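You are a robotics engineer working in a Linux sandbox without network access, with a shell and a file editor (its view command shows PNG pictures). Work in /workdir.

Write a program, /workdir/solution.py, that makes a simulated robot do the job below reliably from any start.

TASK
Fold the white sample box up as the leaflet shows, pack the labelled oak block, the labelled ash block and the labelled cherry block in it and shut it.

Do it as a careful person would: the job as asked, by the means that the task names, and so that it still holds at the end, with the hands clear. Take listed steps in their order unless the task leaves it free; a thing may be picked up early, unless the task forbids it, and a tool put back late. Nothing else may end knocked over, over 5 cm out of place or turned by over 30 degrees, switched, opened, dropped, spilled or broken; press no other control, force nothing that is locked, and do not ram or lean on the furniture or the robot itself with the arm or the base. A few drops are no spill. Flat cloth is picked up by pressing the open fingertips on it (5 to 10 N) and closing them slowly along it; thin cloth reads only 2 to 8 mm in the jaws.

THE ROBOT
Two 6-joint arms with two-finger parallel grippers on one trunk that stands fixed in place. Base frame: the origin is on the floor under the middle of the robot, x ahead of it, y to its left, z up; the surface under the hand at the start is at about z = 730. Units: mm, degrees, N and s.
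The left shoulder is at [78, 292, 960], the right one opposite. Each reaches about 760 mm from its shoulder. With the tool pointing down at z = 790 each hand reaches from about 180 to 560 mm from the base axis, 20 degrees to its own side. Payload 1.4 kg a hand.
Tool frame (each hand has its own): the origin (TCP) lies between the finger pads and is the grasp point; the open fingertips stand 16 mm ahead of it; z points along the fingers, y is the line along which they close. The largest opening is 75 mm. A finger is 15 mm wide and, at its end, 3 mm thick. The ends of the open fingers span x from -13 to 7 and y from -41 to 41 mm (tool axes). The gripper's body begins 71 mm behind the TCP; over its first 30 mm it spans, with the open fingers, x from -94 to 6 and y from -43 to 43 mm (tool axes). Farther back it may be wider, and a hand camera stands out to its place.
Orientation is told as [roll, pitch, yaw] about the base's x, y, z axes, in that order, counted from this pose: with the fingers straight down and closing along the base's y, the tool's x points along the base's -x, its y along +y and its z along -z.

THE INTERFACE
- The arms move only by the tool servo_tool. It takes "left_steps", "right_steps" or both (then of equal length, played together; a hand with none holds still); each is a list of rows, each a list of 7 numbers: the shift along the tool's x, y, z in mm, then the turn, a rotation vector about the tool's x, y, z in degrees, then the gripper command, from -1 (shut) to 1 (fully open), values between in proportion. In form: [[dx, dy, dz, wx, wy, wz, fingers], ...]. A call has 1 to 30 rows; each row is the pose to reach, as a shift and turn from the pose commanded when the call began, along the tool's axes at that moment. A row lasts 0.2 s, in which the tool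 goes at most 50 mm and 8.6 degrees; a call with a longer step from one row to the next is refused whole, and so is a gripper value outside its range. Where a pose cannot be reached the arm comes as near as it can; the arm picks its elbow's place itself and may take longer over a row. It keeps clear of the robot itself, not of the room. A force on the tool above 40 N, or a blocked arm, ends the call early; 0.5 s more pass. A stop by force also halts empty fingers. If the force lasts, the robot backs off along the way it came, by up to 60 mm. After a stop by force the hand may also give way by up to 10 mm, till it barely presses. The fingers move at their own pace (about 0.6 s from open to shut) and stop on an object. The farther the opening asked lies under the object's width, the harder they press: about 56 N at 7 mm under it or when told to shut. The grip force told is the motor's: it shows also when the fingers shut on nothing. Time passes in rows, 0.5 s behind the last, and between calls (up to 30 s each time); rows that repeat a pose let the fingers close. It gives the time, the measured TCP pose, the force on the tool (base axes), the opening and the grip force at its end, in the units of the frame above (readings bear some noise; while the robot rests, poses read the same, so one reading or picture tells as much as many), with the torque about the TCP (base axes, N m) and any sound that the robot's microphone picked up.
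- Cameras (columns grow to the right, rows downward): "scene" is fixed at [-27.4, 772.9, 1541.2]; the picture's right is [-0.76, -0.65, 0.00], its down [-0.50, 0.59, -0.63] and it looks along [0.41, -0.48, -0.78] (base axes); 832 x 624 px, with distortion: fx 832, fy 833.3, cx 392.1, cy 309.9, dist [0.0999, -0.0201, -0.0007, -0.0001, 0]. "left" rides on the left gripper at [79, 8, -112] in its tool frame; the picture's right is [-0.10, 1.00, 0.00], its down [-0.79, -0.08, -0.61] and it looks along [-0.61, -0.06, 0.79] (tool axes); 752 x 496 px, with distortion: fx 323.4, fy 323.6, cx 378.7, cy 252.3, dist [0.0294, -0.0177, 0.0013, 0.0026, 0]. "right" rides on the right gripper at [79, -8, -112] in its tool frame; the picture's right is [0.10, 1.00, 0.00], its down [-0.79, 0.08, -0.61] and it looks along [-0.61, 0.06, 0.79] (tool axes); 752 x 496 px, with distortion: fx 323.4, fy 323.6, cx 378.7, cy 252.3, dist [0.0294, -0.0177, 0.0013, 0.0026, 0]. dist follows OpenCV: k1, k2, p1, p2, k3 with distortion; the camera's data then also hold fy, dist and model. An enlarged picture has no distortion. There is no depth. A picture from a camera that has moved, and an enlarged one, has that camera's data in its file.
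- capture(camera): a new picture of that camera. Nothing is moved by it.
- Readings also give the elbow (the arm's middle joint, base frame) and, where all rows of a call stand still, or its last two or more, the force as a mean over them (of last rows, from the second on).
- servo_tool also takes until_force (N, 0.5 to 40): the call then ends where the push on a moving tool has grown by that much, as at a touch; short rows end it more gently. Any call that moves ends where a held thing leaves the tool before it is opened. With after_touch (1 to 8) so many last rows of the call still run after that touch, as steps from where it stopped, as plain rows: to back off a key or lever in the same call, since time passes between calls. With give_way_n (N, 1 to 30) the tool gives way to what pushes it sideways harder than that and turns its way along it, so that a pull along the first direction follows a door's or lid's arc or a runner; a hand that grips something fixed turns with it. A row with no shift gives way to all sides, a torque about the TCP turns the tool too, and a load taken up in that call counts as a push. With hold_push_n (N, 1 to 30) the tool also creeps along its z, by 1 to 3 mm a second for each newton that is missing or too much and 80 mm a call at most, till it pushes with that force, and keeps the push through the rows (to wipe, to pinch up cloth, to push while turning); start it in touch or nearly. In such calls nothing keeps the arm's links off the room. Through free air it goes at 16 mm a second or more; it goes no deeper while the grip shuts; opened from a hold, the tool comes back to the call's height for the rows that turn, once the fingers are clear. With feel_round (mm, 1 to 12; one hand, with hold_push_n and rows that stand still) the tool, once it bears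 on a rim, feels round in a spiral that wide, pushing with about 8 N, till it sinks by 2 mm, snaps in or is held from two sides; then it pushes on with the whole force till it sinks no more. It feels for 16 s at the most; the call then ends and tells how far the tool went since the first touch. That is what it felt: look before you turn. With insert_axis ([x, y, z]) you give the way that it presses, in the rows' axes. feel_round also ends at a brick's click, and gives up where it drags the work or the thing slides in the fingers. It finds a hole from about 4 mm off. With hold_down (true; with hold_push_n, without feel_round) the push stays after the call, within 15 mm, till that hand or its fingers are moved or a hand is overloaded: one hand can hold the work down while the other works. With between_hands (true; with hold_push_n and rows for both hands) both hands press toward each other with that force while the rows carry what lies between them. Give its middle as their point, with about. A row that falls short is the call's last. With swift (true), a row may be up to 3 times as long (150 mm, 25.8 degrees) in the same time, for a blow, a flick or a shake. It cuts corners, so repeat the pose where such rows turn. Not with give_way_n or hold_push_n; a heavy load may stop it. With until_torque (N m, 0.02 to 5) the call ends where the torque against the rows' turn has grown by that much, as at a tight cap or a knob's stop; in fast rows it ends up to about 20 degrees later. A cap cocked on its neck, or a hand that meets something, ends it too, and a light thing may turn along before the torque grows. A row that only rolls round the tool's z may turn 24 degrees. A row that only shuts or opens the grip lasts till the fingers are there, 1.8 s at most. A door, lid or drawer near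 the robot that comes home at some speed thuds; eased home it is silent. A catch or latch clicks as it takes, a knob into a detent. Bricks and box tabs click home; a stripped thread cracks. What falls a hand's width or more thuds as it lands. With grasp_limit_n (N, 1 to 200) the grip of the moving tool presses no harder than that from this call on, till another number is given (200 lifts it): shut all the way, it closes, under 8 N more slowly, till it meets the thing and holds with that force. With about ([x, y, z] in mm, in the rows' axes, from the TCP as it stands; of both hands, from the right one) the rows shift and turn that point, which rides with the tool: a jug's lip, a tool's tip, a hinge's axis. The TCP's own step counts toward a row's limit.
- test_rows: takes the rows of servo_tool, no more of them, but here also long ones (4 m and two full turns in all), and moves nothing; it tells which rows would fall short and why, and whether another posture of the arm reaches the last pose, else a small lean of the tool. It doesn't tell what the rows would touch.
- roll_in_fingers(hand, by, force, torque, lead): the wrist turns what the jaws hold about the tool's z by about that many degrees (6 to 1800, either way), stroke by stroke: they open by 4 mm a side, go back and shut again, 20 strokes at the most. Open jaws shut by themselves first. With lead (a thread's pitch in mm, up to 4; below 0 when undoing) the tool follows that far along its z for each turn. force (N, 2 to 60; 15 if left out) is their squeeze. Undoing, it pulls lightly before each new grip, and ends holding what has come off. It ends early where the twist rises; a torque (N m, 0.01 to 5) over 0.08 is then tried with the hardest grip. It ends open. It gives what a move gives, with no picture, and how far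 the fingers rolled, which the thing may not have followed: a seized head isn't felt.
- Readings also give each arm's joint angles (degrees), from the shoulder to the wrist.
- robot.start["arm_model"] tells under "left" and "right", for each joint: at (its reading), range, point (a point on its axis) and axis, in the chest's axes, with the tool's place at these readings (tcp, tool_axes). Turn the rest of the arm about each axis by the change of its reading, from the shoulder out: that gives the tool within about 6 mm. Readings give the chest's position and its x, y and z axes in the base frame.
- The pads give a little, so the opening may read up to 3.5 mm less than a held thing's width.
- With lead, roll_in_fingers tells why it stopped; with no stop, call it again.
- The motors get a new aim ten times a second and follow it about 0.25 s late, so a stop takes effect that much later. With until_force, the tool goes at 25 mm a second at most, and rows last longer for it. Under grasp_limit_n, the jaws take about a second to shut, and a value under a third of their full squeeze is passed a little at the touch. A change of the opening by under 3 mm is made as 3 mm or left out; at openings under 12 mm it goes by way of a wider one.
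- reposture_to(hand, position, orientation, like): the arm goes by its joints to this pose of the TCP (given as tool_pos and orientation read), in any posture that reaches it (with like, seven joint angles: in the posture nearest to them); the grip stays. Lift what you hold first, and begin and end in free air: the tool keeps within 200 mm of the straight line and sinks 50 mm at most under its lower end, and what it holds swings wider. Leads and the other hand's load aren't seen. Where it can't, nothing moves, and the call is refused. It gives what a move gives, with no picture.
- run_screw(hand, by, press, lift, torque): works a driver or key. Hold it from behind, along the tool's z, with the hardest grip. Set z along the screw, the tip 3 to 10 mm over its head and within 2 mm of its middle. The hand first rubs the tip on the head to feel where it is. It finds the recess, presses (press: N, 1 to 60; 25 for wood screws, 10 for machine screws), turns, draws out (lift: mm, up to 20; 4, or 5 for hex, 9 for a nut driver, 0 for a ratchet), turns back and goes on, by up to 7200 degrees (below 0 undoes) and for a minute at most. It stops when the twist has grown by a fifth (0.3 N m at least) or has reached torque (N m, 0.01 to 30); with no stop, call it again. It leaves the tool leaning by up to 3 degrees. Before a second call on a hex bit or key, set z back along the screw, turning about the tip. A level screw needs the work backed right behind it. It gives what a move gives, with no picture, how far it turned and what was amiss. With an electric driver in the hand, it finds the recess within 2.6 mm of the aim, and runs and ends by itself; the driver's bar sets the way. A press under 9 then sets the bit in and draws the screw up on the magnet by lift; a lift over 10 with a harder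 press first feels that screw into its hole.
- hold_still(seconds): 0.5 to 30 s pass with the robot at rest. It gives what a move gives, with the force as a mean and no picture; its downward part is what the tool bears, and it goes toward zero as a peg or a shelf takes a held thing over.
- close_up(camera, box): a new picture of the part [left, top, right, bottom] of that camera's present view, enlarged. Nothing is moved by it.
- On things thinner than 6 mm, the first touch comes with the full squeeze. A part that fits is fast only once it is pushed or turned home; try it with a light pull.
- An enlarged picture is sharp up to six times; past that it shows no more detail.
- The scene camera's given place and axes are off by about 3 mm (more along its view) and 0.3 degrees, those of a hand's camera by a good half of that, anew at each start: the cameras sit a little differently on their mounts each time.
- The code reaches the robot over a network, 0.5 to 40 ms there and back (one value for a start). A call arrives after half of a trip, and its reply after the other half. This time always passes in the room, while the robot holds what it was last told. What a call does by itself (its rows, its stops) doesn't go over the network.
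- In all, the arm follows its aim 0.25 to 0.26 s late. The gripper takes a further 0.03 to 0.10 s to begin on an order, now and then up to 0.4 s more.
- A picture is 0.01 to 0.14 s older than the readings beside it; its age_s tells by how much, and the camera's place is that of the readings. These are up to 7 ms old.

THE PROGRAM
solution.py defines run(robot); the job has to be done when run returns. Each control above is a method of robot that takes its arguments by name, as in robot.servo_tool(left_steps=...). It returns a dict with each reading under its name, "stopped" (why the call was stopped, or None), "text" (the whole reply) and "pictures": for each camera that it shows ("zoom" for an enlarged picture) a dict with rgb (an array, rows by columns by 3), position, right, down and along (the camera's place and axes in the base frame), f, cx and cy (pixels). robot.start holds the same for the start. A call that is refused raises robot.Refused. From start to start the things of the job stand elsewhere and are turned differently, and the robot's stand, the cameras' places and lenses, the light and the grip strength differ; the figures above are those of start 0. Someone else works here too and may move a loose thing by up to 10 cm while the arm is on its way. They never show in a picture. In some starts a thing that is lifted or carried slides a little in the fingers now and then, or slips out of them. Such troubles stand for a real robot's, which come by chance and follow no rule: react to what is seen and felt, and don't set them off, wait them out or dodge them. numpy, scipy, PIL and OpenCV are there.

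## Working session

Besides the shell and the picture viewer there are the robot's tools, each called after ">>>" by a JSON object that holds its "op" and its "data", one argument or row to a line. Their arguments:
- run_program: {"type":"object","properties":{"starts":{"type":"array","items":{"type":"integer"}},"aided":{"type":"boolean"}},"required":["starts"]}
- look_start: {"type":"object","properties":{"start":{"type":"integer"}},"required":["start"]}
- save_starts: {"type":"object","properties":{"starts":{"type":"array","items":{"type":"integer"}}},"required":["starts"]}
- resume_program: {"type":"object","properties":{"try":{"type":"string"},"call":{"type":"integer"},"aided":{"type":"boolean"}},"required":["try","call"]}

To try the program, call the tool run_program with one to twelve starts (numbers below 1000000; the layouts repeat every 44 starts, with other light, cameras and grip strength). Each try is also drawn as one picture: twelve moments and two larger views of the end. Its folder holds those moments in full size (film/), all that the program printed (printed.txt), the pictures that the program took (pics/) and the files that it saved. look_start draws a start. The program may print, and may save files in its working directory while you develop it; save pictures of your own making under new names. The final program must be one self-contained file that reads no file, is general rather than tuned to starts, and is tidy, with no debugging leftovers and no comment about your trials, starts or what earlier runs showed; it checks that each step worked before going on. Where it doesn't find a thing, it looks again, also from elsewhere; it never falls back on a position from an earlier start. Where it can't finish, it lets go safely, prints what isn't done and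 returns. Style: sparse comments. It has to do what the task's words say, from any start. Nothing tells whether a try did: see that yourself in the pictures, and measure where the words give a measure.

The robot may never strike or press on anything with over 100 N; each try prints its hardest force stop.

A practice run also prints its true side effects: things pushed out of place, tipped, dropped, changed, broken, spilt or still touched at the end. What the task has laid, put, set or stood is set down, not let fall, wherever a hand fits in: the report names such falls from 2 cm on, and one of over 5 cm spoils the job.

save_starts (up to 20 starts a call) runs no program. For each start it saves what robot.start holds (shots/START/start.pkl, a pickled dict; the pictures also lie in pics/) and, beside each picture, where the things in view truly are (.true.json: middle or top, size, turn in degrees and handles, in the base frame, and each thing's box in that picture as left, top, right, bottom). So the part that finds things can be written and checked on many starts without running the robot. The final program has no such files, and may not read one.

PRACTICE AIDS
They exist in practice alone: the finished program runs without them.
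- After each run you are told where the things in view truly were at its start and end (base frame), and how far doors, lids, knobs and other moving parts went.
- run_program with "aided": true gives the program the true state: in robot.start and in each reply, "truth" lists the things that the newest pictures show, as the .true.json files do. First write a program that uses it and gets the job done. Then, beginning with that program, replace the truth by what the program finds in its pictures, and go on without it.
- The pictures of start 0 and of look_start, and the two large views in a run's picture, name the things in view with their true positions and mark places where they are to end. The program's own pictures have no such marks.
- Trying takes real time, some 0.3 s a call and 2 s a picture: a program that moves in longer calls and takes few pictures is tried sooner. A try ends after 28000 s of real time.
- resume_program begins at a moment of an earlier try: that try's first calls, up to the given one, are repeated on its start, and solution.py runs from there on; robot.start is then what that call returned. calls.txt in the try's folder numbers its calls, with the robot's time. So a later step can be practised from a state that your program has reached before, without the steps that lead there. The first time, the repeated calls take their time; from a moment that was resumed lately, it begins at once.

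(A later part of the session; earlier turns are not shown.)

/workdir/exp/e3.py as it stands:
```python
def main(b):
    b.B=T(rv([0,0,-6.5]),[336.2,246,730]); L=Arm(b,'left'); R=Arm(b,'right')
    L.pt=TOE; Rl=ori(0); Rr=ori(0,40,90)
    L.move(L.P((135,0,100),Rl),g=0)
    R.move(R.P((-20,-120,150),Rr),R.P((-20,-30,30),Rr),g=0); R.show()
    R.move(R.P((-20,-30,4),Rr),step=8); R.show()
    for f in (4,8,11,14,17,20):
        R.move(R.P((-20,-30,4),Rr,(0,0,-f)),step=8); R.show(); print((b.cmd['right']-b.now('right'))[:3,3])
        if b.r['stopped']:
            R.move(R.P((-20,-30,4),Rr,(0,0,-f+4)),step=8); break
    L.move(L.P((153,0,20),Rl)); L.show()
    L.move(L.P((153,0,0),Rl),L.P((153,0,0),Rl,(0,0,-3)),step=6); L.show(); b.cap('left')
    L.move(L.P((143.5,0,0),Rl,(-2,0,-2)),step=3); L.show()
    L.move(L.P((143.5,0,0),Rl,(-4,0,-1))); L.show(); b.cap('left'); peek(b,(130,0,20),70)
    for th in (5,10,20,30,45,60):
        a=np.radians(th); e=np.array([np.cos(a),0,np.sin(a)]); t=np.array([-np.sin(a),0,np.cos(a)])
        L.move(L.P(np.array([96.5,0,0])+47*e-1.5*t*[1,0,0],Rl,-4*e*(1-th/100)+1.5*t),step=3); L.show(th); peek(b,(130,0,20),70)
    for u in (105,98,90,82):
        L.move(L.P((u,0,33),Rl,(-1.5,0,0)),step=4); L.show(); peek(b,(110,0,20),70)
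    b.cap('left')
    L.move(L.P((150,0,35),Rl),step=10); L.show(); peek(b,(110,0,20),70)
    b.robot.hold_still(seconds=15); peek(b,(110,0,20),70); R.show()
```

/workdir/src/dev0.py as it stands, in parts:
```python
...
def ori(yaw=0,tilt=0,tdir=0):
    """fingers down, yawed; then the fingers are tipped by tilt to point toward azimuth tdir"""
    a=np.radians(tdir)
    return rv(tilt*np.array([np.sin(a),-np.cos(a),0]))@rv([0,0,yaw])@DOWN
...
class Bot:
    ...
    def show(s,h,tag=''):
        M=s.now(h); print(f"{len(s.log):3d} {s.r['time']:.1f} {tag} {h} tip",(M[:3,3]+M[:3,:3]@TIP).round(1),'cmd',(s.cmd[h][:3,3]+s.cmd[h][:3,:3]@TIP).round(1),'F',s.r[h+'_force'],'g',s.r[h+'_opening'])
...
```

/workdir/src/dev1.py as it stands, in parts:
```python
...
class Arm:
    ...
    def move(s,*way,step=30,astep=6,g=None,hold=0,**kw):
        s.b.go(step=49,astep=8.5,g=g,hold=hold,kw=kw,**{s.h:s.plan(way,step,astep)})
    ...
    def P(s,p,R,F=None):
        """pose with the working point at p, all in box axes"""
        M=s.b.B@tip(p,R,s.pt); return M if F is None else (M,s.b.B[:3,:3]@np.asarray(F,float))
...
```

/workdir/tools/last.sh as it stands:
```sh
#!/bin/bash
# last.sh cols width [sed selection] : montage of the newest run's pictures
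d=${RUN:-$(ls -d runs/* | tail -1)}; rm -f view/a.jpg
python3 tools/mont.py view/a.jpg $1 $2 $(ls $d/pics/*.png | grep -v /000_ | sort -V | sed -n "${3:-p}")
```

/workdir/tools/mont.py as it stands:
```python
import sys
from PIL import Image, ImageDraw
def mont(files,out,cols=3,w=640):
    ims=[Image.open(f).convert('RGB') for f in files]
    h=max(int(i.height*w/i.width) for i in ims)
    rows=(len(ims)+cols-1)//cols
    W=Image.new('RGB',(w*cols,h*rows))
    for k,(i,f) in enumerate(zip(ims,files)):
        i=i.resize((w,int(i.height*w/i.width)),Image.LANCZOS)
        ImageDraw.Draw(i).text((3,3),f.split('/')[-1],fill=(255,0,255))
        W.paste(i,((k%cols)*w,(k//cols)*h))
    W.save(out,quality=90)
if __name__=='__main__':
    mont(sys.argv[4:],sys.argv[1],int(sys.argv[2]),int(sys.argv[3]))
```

>>> {"op": "run_program", "data": {
  "starts": [0],
  "aided": true
}}

```text
start 0: the program ran to its end; ended at 49 s after 42 calls; force stops 0; side effects: sample box is still touched; picture: runs/009_start0/film.png
truly, at the start (base frame, mm): white sample box middle [336.0, 246.0, 731.0], turned -7.0 degrees; labelled oak block middle [517.0, -143.0, 751.0], turned 71.0 degrees; white sample box inside top [336.0, 248.0, 733.0], turned -7.0 degrees; labelled ash block middle [441.0, -117.0, 751.0], turned 71.0 degrees; labelled cherry block middle [366.0, -90.0, 751.0], turned 71.0 degrees; order board middle [441.0, -117.0, 736.0], turned 71.0 degrees; white sample box inner wall middle [317.0, 82.0, 731.0], turned to 0.0 degrees (shut 90.0, open 0.0); white sample box front wall middle [324.0, 136.0, 731.0], turned to -0.0 degrees (shut 90.0, open 0.0); white sample box wall top middle [320.0, 109.0, 731.0], turned to -0.0 degrees (shut 90.0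, open 0.0); white sample box left front ear middle [204.0, 148.0, 731.0], turned to -0.0 degrees (shut 90.0, open 0.0); white sample box left side middle [216.0, 260.0, 731.0], turned to 0.0 degrees (shut 90.0, open 0.0); white sample box right front ear middle [443.0, 121.0, 731.0], turned to -0.0 degrees (shut 90.0, open 0.0); white sample box right side middle [456.0, 232.0, 731.0], turned to 0.0 degrees (shut 90.0, open 0.0); white sample box back wall middle [349.0, 356.0, 731.0], turned to -0.0 degrees (shut 90.0, open 0.0); white sample box left back ear middle [229.0, 369.0, 731.0], turned to 0.0 degrees (shut 90.0, open 0.0); white sample box right back ear middle [469.0, 342.0, 731.0], turned to 0.0 degrees (shut 90.0, open 0.0)
truly, at the end (base frame, mm): white sample box middle [317.0, 252.0, 731.0], turned -8.0 degrees; labelled oak block middle [517.0, -143.0, 751.0], turned 71.0 degrees; white sample box inside top [318.0, 254.0, 733.0], turned -8.0 degrees; labelled ash block middle [441.0, -117.0, 751.0], turned 71.0 degrees; labelled cherry block middle [366.0, -90.0, 751.0], turned 71.0 degrees; white sample box front wall middle [302.0, 142.0, 732.0], turned to 0.0 degrees (shut 90.0, open 0.0); white sample box right side middle [437.0, 235.0, 731.0], turned to -0.0 degrees (shut 90.0, open 0.0); white sample box wall top middle [298.0, 115.0, 732.0], turned to 0.0 degrees (shut 90.0, open 0.0); white sample box inner wall middle [294.0, 89.0, 732.0], turned to 0.0 degrees (shut 90.0, open 0.0); white sample box left side middle [198.0, 269.0, 732.0], turned to 0.0 degrees (shut 90.0, open 0.0); white sample box right back ear middle [452.0, 344.0, 732.0], turned to 0.0 degrees (shut 90.0, open 0.0); white sample box left front ear middle [182.0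, 158.0, 732.0], turned to 0.0 degrees (shut 90.0, open 0.0); white sample box right front ear middle [421.0, 123.0, 732.0], turned to 0.0 degrees (shut 90.0, open 0.0); white sample box back wall middle [333.0, 362.0, 731.0], turned to -0.0 degrees (shut 90.0, open 0.0); box leaflet middle [661.0, 278.0, 863.0], turned -94.0 degrees; white sample box left back ear middle [214.0, 378.0, 732.0], turned to 0.0 degrees (shut 90.0, open 0.0)
truly, parts that move: white sample box inner wall turns from 90 (shut) to 0 (open) degrees: 0 at the start, 0 to 0 on the way, 0 at the end; white sample box front wall turns from 90 (shut) to 0 (open) degrees: -0 at the start, -0 to -0 on the way, 0 at the end; white sample box wall top turns from 90 (shut) to 0 (open) degrees: -0 at the start, -0 to -0 on the way, 0 at the end; white sample box left front ear turns from 90 (shut) to 0 (open) degrees: -0 at the start, -0 to -0 on the way, 0 at the end; white sample box left side turns from 90 (shut) to 0 (open) degrees: 0 at the start, 0 to 0 on the way, 0 at the end; white sample box right front ear turns from 90 (shut) to 0 (open) degrees: -0 at the start, -0 to -0 on the way, 0 at the end; white sample box right side turns from 90 (shut) to 0 (open) degrees: 0 at the start, 0 to 0 on the way, -0 at the end; white sample box back wall turns from 90 (shut) to 0 (open) degrees: -0 at the start, -0 to -0 on the way, -0 at the end
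e arm was blocked; the commanded pose is now the measured one {}
  9  r at [-26.9 -30.4   2.1] err [-6.9 -0.4 -1.9] push [ 0.1 -0.2  0.2] felt [-0.2  0.6 -1.1] g 0.0
[0. 0. 0.]
  !! stopped in row 5 (right hand): the arm was blocked; the commanded pose is now the measured one {}
 11  l at [154.3  -1.3  24.3] err [ 1.3 -1.3  4.3] push [0.5 0.2 3.2] felt [ 9.8 -0.7 -1.9] g 0.0
 12  l at [154.1   0.3  -2.2] err [ 1.1  0.3 -2.2] push [-0.1  0.   2.4] felt [ 6.1  1.1 -4.3] g 0.0
 14  l at [138.7  -0.6  -0.8] err [-4.8 -0.6 -0.8] push [-1.  -0.3  5. ] felt [-9.  -0.1  0.9] g 0.0
 15  l at [118.4   0.8   3.2] err [-25.1   0.8   3.2] push [-0.4 -0.4  3. ] felt [ 4.2  0.1 -0.8] g 0.0
      {} [([317.0, 252.0, 732.0], -8.0, 0)]
 18 5 l at [109.8   1.3   8. ] err [-33.7   1.3   3.9] push [ 1.2 -0.4  6.9] felt [ 1.2 -0.1  2.7] g 0.0
      {} [([317.0, 252.0, 732.0], -8.0, 0)]
 20 10 l at [111.   -0.3  12.6] err [-32.   -0.3   4.5] push [ 0.7 -0.3  6.3] felt [-10.9   0.8   3.9] g 0.0
      {} [([317.0, 252.0, 732.0], -8.0, 0)]
 22 20 l at [109.3   0.6  16.3] err [-31.9   0.6   0.2] push [ 0.6 -0.4  5.6] felt [-4.2 -0.6  1.3] g 0.0
      {} [([317.0, 252.0, 732.0], -8.0, 0)]
 24 30 l at [108.3  -0.4  23.2] err [-29.6  -0.4  -0.3] push [ 0.4 -0.4  4.1] felt [-5.4 -0.   1.8] g 0.0
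      {} [([317.0, 252.0, 732.0], -8.0, 0)]
 26 45 l at [106.5  -1.   33.2] err [-24.3  -1.   -0.1] push [ 0.5 -0.4  4. ] felt [-7.  -1.3  1.7] g 0.0
      {} [([317.0, 252.0, 732.0], -8.0, 0)]
 28 60 l at [104.1  -1.5  39.8] err [-17.2  -1.5  -0.9] push [ 0.3 -0.4  2.1] felt [-6.9  0.2  1.1] g 0.0
      {} [([317.0, 252.0, 732.0], -8.0, 0)]
 30  l at [93.3 -0.9 34.1] err [-11.7  -0.9   1.1] push [ 0.2 -0.5  1. ] felt [-7.4 -0.6  1.6] g 0.0
      {} [([317.0, 252.0, 732.0], -8.0, 0)]
 32  l at [85.8 -0.9 33.5] err [-12.2  -0.9   0.5] push [ 0.3 -0.5  2.8] felt [-10.5  -0.3   2.9] g 0.0
      {} [([317.0, 252.0, 732.0], -8.0, 0)]
 34  l at [76.8 -0.7 33.1] err [-13.2  -0.7   0.1] push [ 0.5 -0.5  3.5] felt [-7.1 -0.7  1.9] g 0.0
      {} [([317.0, 252.0, 732.0], -8.0, 0)]
 36  l at [68.3 -0.9 33.3] err [-13.7  -0.9   0.3] push [ 0.6 -0.5  3.9] felt [-3.  -0.8  0.2] g 0.0
      {} [([317.0, 252.0, 732.0], -8.0, 0)]
 39  l at [149.2  -1.8  38. ] err [-0.8 -1.8  3. ] push [0.1 0.4 5.2] felt [ 9.1  0.4 -0.9] g 0.0
      {} [([317.0, 252.0, 732.0], -8.0, 0)]
      {} [([317.0, 252.0, 731.0], -8.0, 0)]
 41  r at [-28.  -30.5   1.9] err [-8.  -0.5 -2.1] push [-0.1 -0.2  1.3] felt [ 0.6  0.2 -0.8] g 0.0
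```

```bash
cd /workdir; tools/last.sh 4 400; head -12 $(ls -d runs/* | tail -1)/printed.txt
```

```text
  2  r at [-24.3 -33.3  28.9] err [-4.3 -3.3 -1.1] push [0.4 0.8 0.1] felt [ 4.5 10.1 -3.4] g 0.0
  3  r at [-22.9 -30.7   4.4] err [-2.9 -0.7  0.4] push [ 0.3  1.  -0.3] felt [ 2.6  5.6 -3.6] g 0.0
  4  r at [-22.9 -32.    0.4] err [-2.9 -2.  -3.6] push [ 0.3  1.  -4. ] felt [-0.1  2.7 -4.8] g 0.0
[ -4.6 -16.6 -29.8]
  5  r at [-24.6 -33.   -1.9] err [-4.6 -3.  -5.9] push [ 0.4  1.1 -7.9] felt [  4.2  10.8 -11.9] g 0.0
[-13.2 -37.6 -54.6]
  6  r at [-24.8 -33.3  -2. ] err [-4.8 -3.3 -6. ] push [  0.5   1.3 -11. ] felt [  1.9   3.1 -13.3] g 0.0
[-20.4 -54.1 -72.1]
  7  r at [-25.7 -35.1  -3.7] err [-5.7 -5.1 -7.7] push [  0.5   1.5 -14. ] felt [  2.9   5.1 -15.8] g 0.0
[-27.5 -70.9 -87.4]
  8  r at [-25.3 -35.8  -4.3] err [-5.3 -5.8 -8.3] push [  0.4   1.8 -17.4] felt [  0.6   0.5 -19.4] g 0.0
[ -35.6  -88.9 -102.1]
```

View /workdir/view/a.jpg

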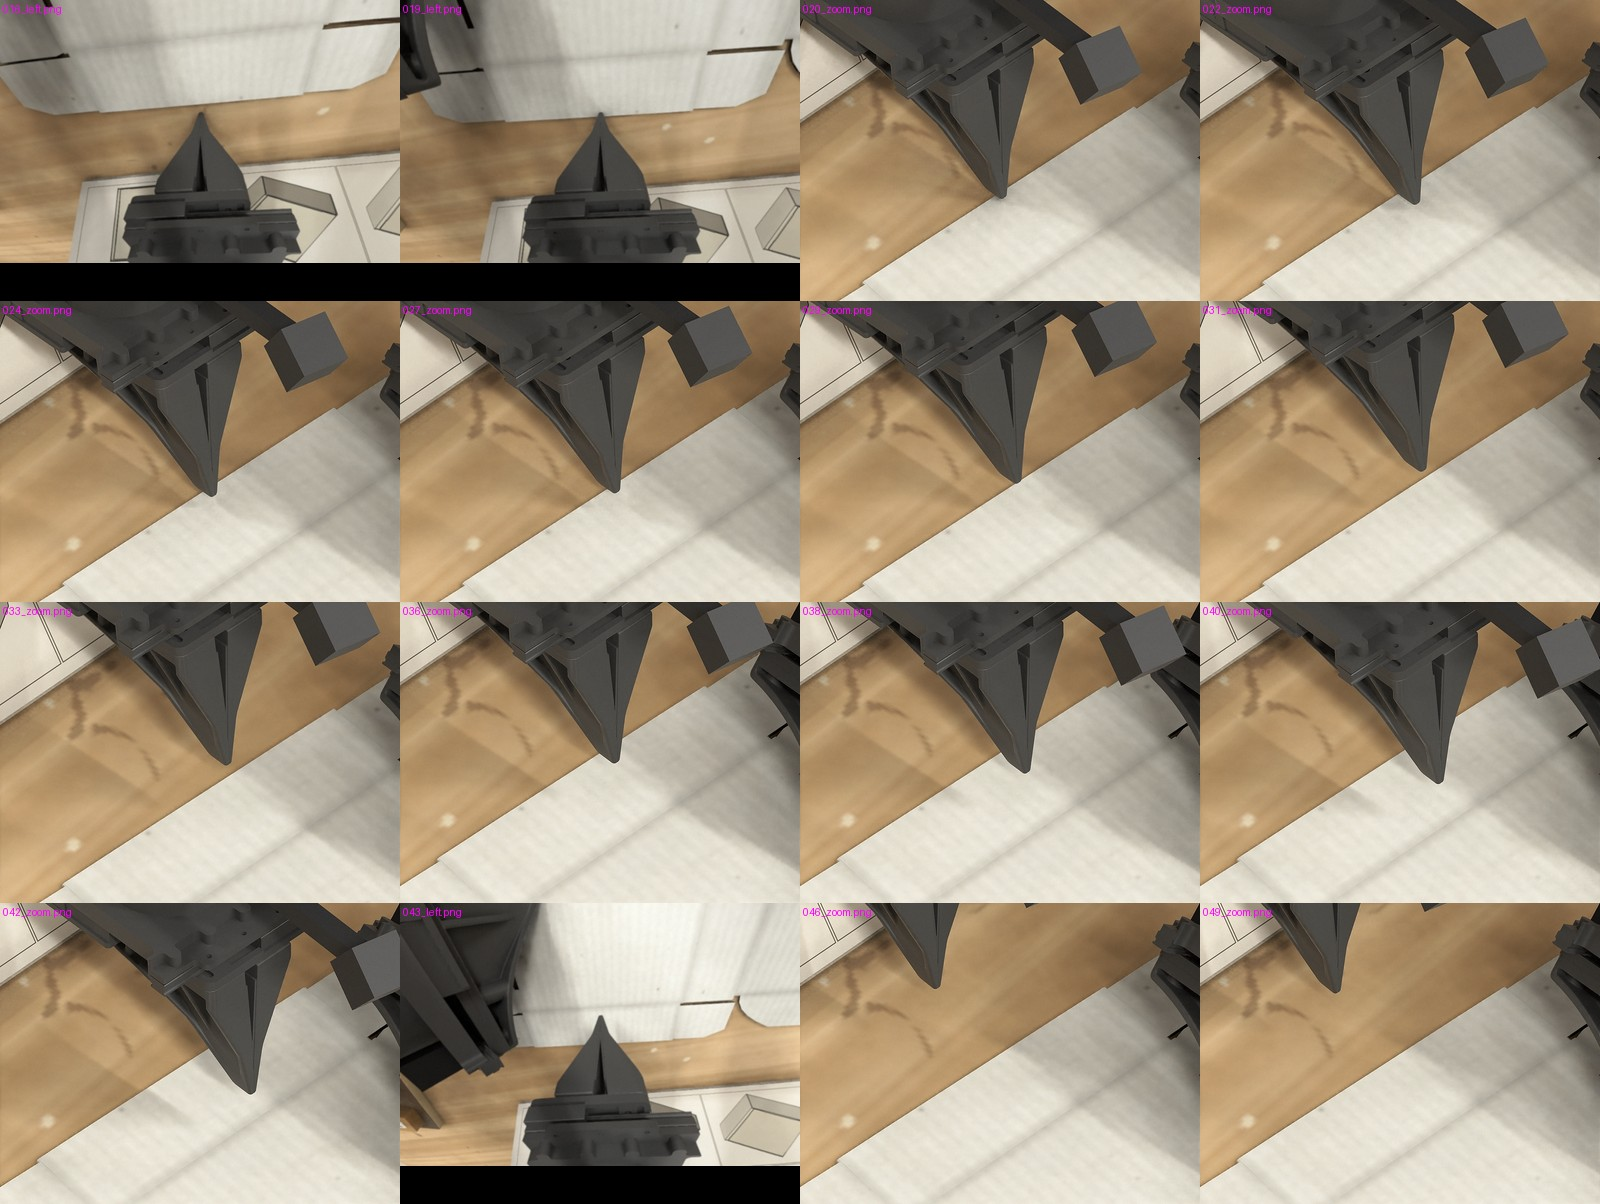

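```bash
cd /workdir
python3 - <<'E'
s=open('exp/e3.py').read()
a=s.index("    for f in (4,8"); c=s.index("    L.move(L.P((153,0,20)")
s=s[:a]+"    R.move(R.P((-20,-30,0),Rr,(0,0,-14))); R.show()\n"+s[c:]
s=s.replace("Rr=ori(0,40,90)","Rr=ori(0,32,80)").replace("(-2,0,-2)","(-2,0,-5)").replace("(-4,0,-1)","(-4,0,-4)").replace("(0,0,-3)","(0,0,-5)").replace("(5,10,20,30,45,60)","(2,5,10,20,30,45,60)")
open('exp/e3.py','w').write(s)
E
cat src/dev0.py src/dev1.py exp/e3.py > solution.py
```

```text
(no output)
```

>>> {"op": "run_program", "data": {
  "starts": [0],
  "aided": true
}}

```text
start 0: the program ran to its end; ended at 44 s after 38 calls; force stops 0; side effects: sample box is still touched; picture: runs/010_start0/film.png
truly, at the start (base frame, mm): white sample box middle [336.0, 246.0, 731.0], turned -7.0 degrees; labelled oak block middle [517.0, -143.0, 751.0], turned 71.0 degrees; white sample box inside top [336.0, 248.0, 733.0], turned -7.0 degrees; labelled ash block middle [441.0, -117.0, 751.0], turned 71.0 degrees; labelled cherry block middle [366.0, -90.0, 751.0], turned 71.0 degrees; order board middle [441.0, -117.0, 736.0], turned 71.0 degrees; white sample box inner wall middle [317.0, 82.0, 731.0], turned to 0.0 degrees (shut 90.0, open 0.0); white sample box front wall middle [324.0, 136.0, 731.0], turned to -0.0 degrees (shut 90.0, open 0.0); white sample box wall top middle [320.0, 109.0, 731.0], turned to -0.0 degrees (shut 90.0, open 0.0); white sample box left front ear middle [204.0, 148.0, 731.0], turned to -0.0 degrees (shut 90.0, open 0.0); white sample box left side middle [216.0, 260.0, 731.0], turned to 0.0 degrees (shut 90.0, open 0.0); white sample box right front ear middle [443.0, 121.0, 731.0], turned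 to -0.0 degrees (shut 90.0, open 0.0); white sample box right side middle [456.0, 232.0, 731.0], turned to 0.0 degrees (shut 90.0, open 0.0); white sample box back wall middle [349.0, 356.0, 731.0], turned to -0.0 degrees (shut 90.0, open 0.0); white sample box left back ear middle [229.0, 369.0, 731.0], turned to 0.0 degrees (shut 90.0, open 0.0); white sample box right back ear middle [469.0, 342.0, 731.0], turned to 0.0 degrees (shut 90.0, open 0.0)
truly, at the end (base frame, mm): white sample box middle [336.0, 246.0, 731.0], turned -7.0 degrees; labelled oak block middle [517.0, -143.0, 751.0], turned 71.0 degrees; white sample box inside top [336.0, 248.0, 733.0], turned -7.0 degrees; labelled cherry block middle [366.0, -90.0, 751.0], turned 71.0 degrees; white sample box right side middle [456.0, 233.0, 732.0], turned to 1.4 degrees (shut 90.0, open 0.0); white sample box front wall middle [323.0, 136.0, 732.0], turned to 0.0 degrees (shut 90.0, open 0.0); white sample box wall top middle [320.0, 109.0, 732.0], turned to -0.0 degrees (shut 90.0, open 0.0); white sample box left side middle [216.0, 260.0, 732.0], turned to 0.0 degrees (shut 90.0, open 0.0); white sample box left front ear middle [203.0, 149.0, 732.0], turned to 0.0 degrees (shut 90.0, open 0.0); white sample box inner wall middle [317.0, 82.0, 732.0], turned to -0.0 degrees (shut 90.0, open 0.0); white sample box right back ear middle [468.0, 342.0, 732.0], turned to 0.0 degrees (shut 90.0, open 0.0); white sample box right front ear middle [443.0, 121.0, 732.0], turned to 0.0 degrees (shut 90.0, open 0.0); white sample box back wall middle [349.0, 357.0, 731.0], turned to 0.0 degrees (shut 90.0, open 0.0); box leaflet middle [661.0, 278.0, 863.0], turned -94.0 degrees; white sample box left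 back ear middle [229.0, 370.0, 732.0], turned to 0.0 degrees (shut 90.0, open 0.0); white sample box right lid wing middle [471.0, 452.0, 731.0], turned to -0.0 degrees (shut 90.0, open 0.0)
truly, parts that move: white sample box inner wall turns from 90 (shut) to 0 (open) degrees: 0 at the start, 0 to 0 on the way, -0 at the end; white sample box front wall turns from 90 (shut) to 0 (open) degrees: -0 at the start, -0 to -0 on the way, 0 at the end; white sample box wall top turns from 90 (shut) to 0 (open) degrees: -0 at the start, -0 to -0 on the way, -0 at the end; white sample box left front ear turns from 90 (shut) to 0 (open) degrees: -0 at the start, -0 to -0 on the way, 0 at the end; white sample box left side turns from 90 (shut) to 0 (open) degrees: 0 at the start, 0 to 0 on the way, 0 at the end; white sample box right front ear turns from 90 (shut) to 0 (open) degrees: -0 at the start, -0 to -0 on the way, 0 at the end; white sample box right side turns from 90 (shut) to 0 (open) degrees: 0 at the start, 0 to 1.4 on the way, 1.4 at the end; white sample box back wall turns from 90 (shut) to 0 (open) degrees: -0 at the start, -0 to -0 on the way, 0 at the end
] g 0.0
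  6  l at [150.4   2.6  -2.6] err [-2.6  2.6 -2.6] push [ 0.2 -0.3 -4.2] felt [-0.2  0.1 -6.4] g 0.0
  8  l at [148.8   0.4  -1.6] err [ 5.3  0.4 -1.6] push [-2.4 -0.5 -5.5] felt [-12.5  -0.9  -2.2] g 0.0
  9  l at [142.6   1.5  -1.3] err [-0.9  1.5 -1.3] push [-3.7 -0.6 -4. ] felt [-5.7 -0.5 -2.3] g 0.0
      {} [([336.0, 246.0, 731.0], -7.0, 0)]
 12 2 l at [143.    0.7   0.2] err [-0.6  0.7 -1.5] push [-4.  -0.4  3.9] felt [-5.8 -1.2  3.5] g 0.0
      {'right side': 0.5} [([336.0, 246.0, 731.0], -7.0, 0)]
 14 5 l at [122.7   2.3   7.4] err [-20.7   2.3   3.3] push [-1.  -0.6  3.7] felt [-6.5 -0.6  1.7] g 0.0
      {'right side': 1.4} [([336.0, 246.0, 731.0], -7.0, 0)]
 16 10 l at [111.8   2.1   9.7] err [-31.2   2.1   1.6] push [-0.1 -0.6  2. ] felt [-7.1  0.3  1.5] g 0.0
      {'right side': 1.4} [([336.0, 246.0, 731.0], -7.0, 0)]
 18 20 l at [108.7   1.3  14.8] err [-32.5   1.3  -1.3] push [-0.2 -0.5  0.2] felt [-5.9  0.5  3. ] g 0.0
      {'right side': 1.4} [([336.0, 246.0, 731.0], -7.0, 0)]
 20 30 l at [107.5   0.7  21. ] err [-30.5   0.7  -2.5] push [-0.3 -0.5 -0.5] felt [-6.4 -0.4  2.8] g 0.0
      {'right side': 1.4} [([336.0, 246.0, 731.0], -7.0, 0)]
 22 45 l at [103.6  -1.3  29.7] err [-27.2  -1.3  -3.5] push [ 0.2 -0.4 -0.3] felt [-8.   0.4  2.1] g 0.0
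      {'right side': 1.4} [([336.0, 246.0, 731.0], -7.0, 0)]
 24 60 l at [101.4  -1.2  36.7] err [-19.9  -1.2  -4. ] push [ 0.4 -0.4  0.5] felt [-2.2 -0.5  0.6] g 0.0
      {'right side': 1.4} [([336.0, 246.0, 731.0], -7.0, 0)]
 26  l at [90.  -1.2 30.2] err [-15.   -1.2  -2.8] push [ 0.4 -0.4  1. ] felt [-3.4 -0.7  0. ] g 0.0
      {'right side': 1.4} [([336.0, 246.0, 731.0], -7.0, 0)]
 28  l at [84.  -0.9 31.2] err [-14.   -0.9  -1.8] push [ 0.2 -0.5 -0.7] felt [-7.3 -0.1  1.7] g 0.0
      {'right side': 1.4} [([336.0, 246.0, 731.0], -7.0, 0)]
 30  l at [75.4 -0.5 30.6] err [-14.6  -0.5  -2.4] push [ 0.2 -0.6 -0.2] felt [-9.3 -1.   2.8] g 0.0
      {'right side': 1.4} [([336.0, 246.0, 731.0], -7.0, 0)]
 32  l at [67.2 -0.  31.9] err [-14.8  -0.   -1.1] push [ 0.2 -0.7 -0.7] felt [-4.3 -0.6  2.1] g 0.0
      {'right side': 1.4} [([336.0, 246.0, 731.0], -7.0, 0)]
 35  l at [150.3  -0.4  34.9] err [ 0.3 -0.4 -0.1] push [-0.4  0.1 -1.6] felt [ 7.6 -0.  -0.2] g 0.0
      {'right side': 1.4} [([336.0, 246.0, 731.0], -7.0, 0)]
      {'right side': 1.4} [([336.0, 246.0, 731.0], -7.0, 0)]
 37  r at [-27.8 -36.2  -2.9] err [-7.8 -6.2 -2.9] push [  0.7   2.3 -16.3] felt [  1.8   3.7 -17.9] g 0.0
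```

```bash
cd /workdir; tools/last.sh 4 400 '2,17p'; head -8 $(ls -d runs/* | tail -1)/printed.txt
```

```text
  2  r at [-23.7 -33.   29.1] err [-3.7 -3.  -0.9] push [ 0.3 -0.1  0.8] felt [ 4.3 11.6 -2.8] g 0.0
  3  r at [-24.7 -32.6   3.1] err [-4.7 -2.6 -0.9] push [ 0.4  0.8 -0.8] felt [ 1.3  3.9 -3.3] g 0.0
  4  r at [-26.4 -37.7  -3.9] err [-6.4 -7.7 -3.9] push [  0.5   2.4 -16.2] felt [  1.6   7.  -17.6] g 0.0
  5  l at [150.3   3.5  20.1] err [-2.7  3.5  0.1] push [ 0.9 -0.4  2.7] felt [ 6.5  1.2 -2.6] g 0.0
  6  l at [150.4   2.6  -2.6] err [-2.6  2.6 -2.6] push [ 0.2 -0.3 -4.2] felt [-0.2  0.1 -6.4] g 0.0
  8  l at [148.8   0.4  -1.6] err [ 5.3  0.4 -1.6] push [-2.4 -0.5 -5.5] felt [-12.5  -0.9  -2.2] g 0.0
  9  l at [142.6   1.5  -1.3] err [-0.9  1.5 -1.3] push [-3.7 -0.6 -4. ] felt [-5.7 -0.5 -2.3] g 0.0
      {} [([336.0, 246.0, 731.0], -7.0, 0)]
```

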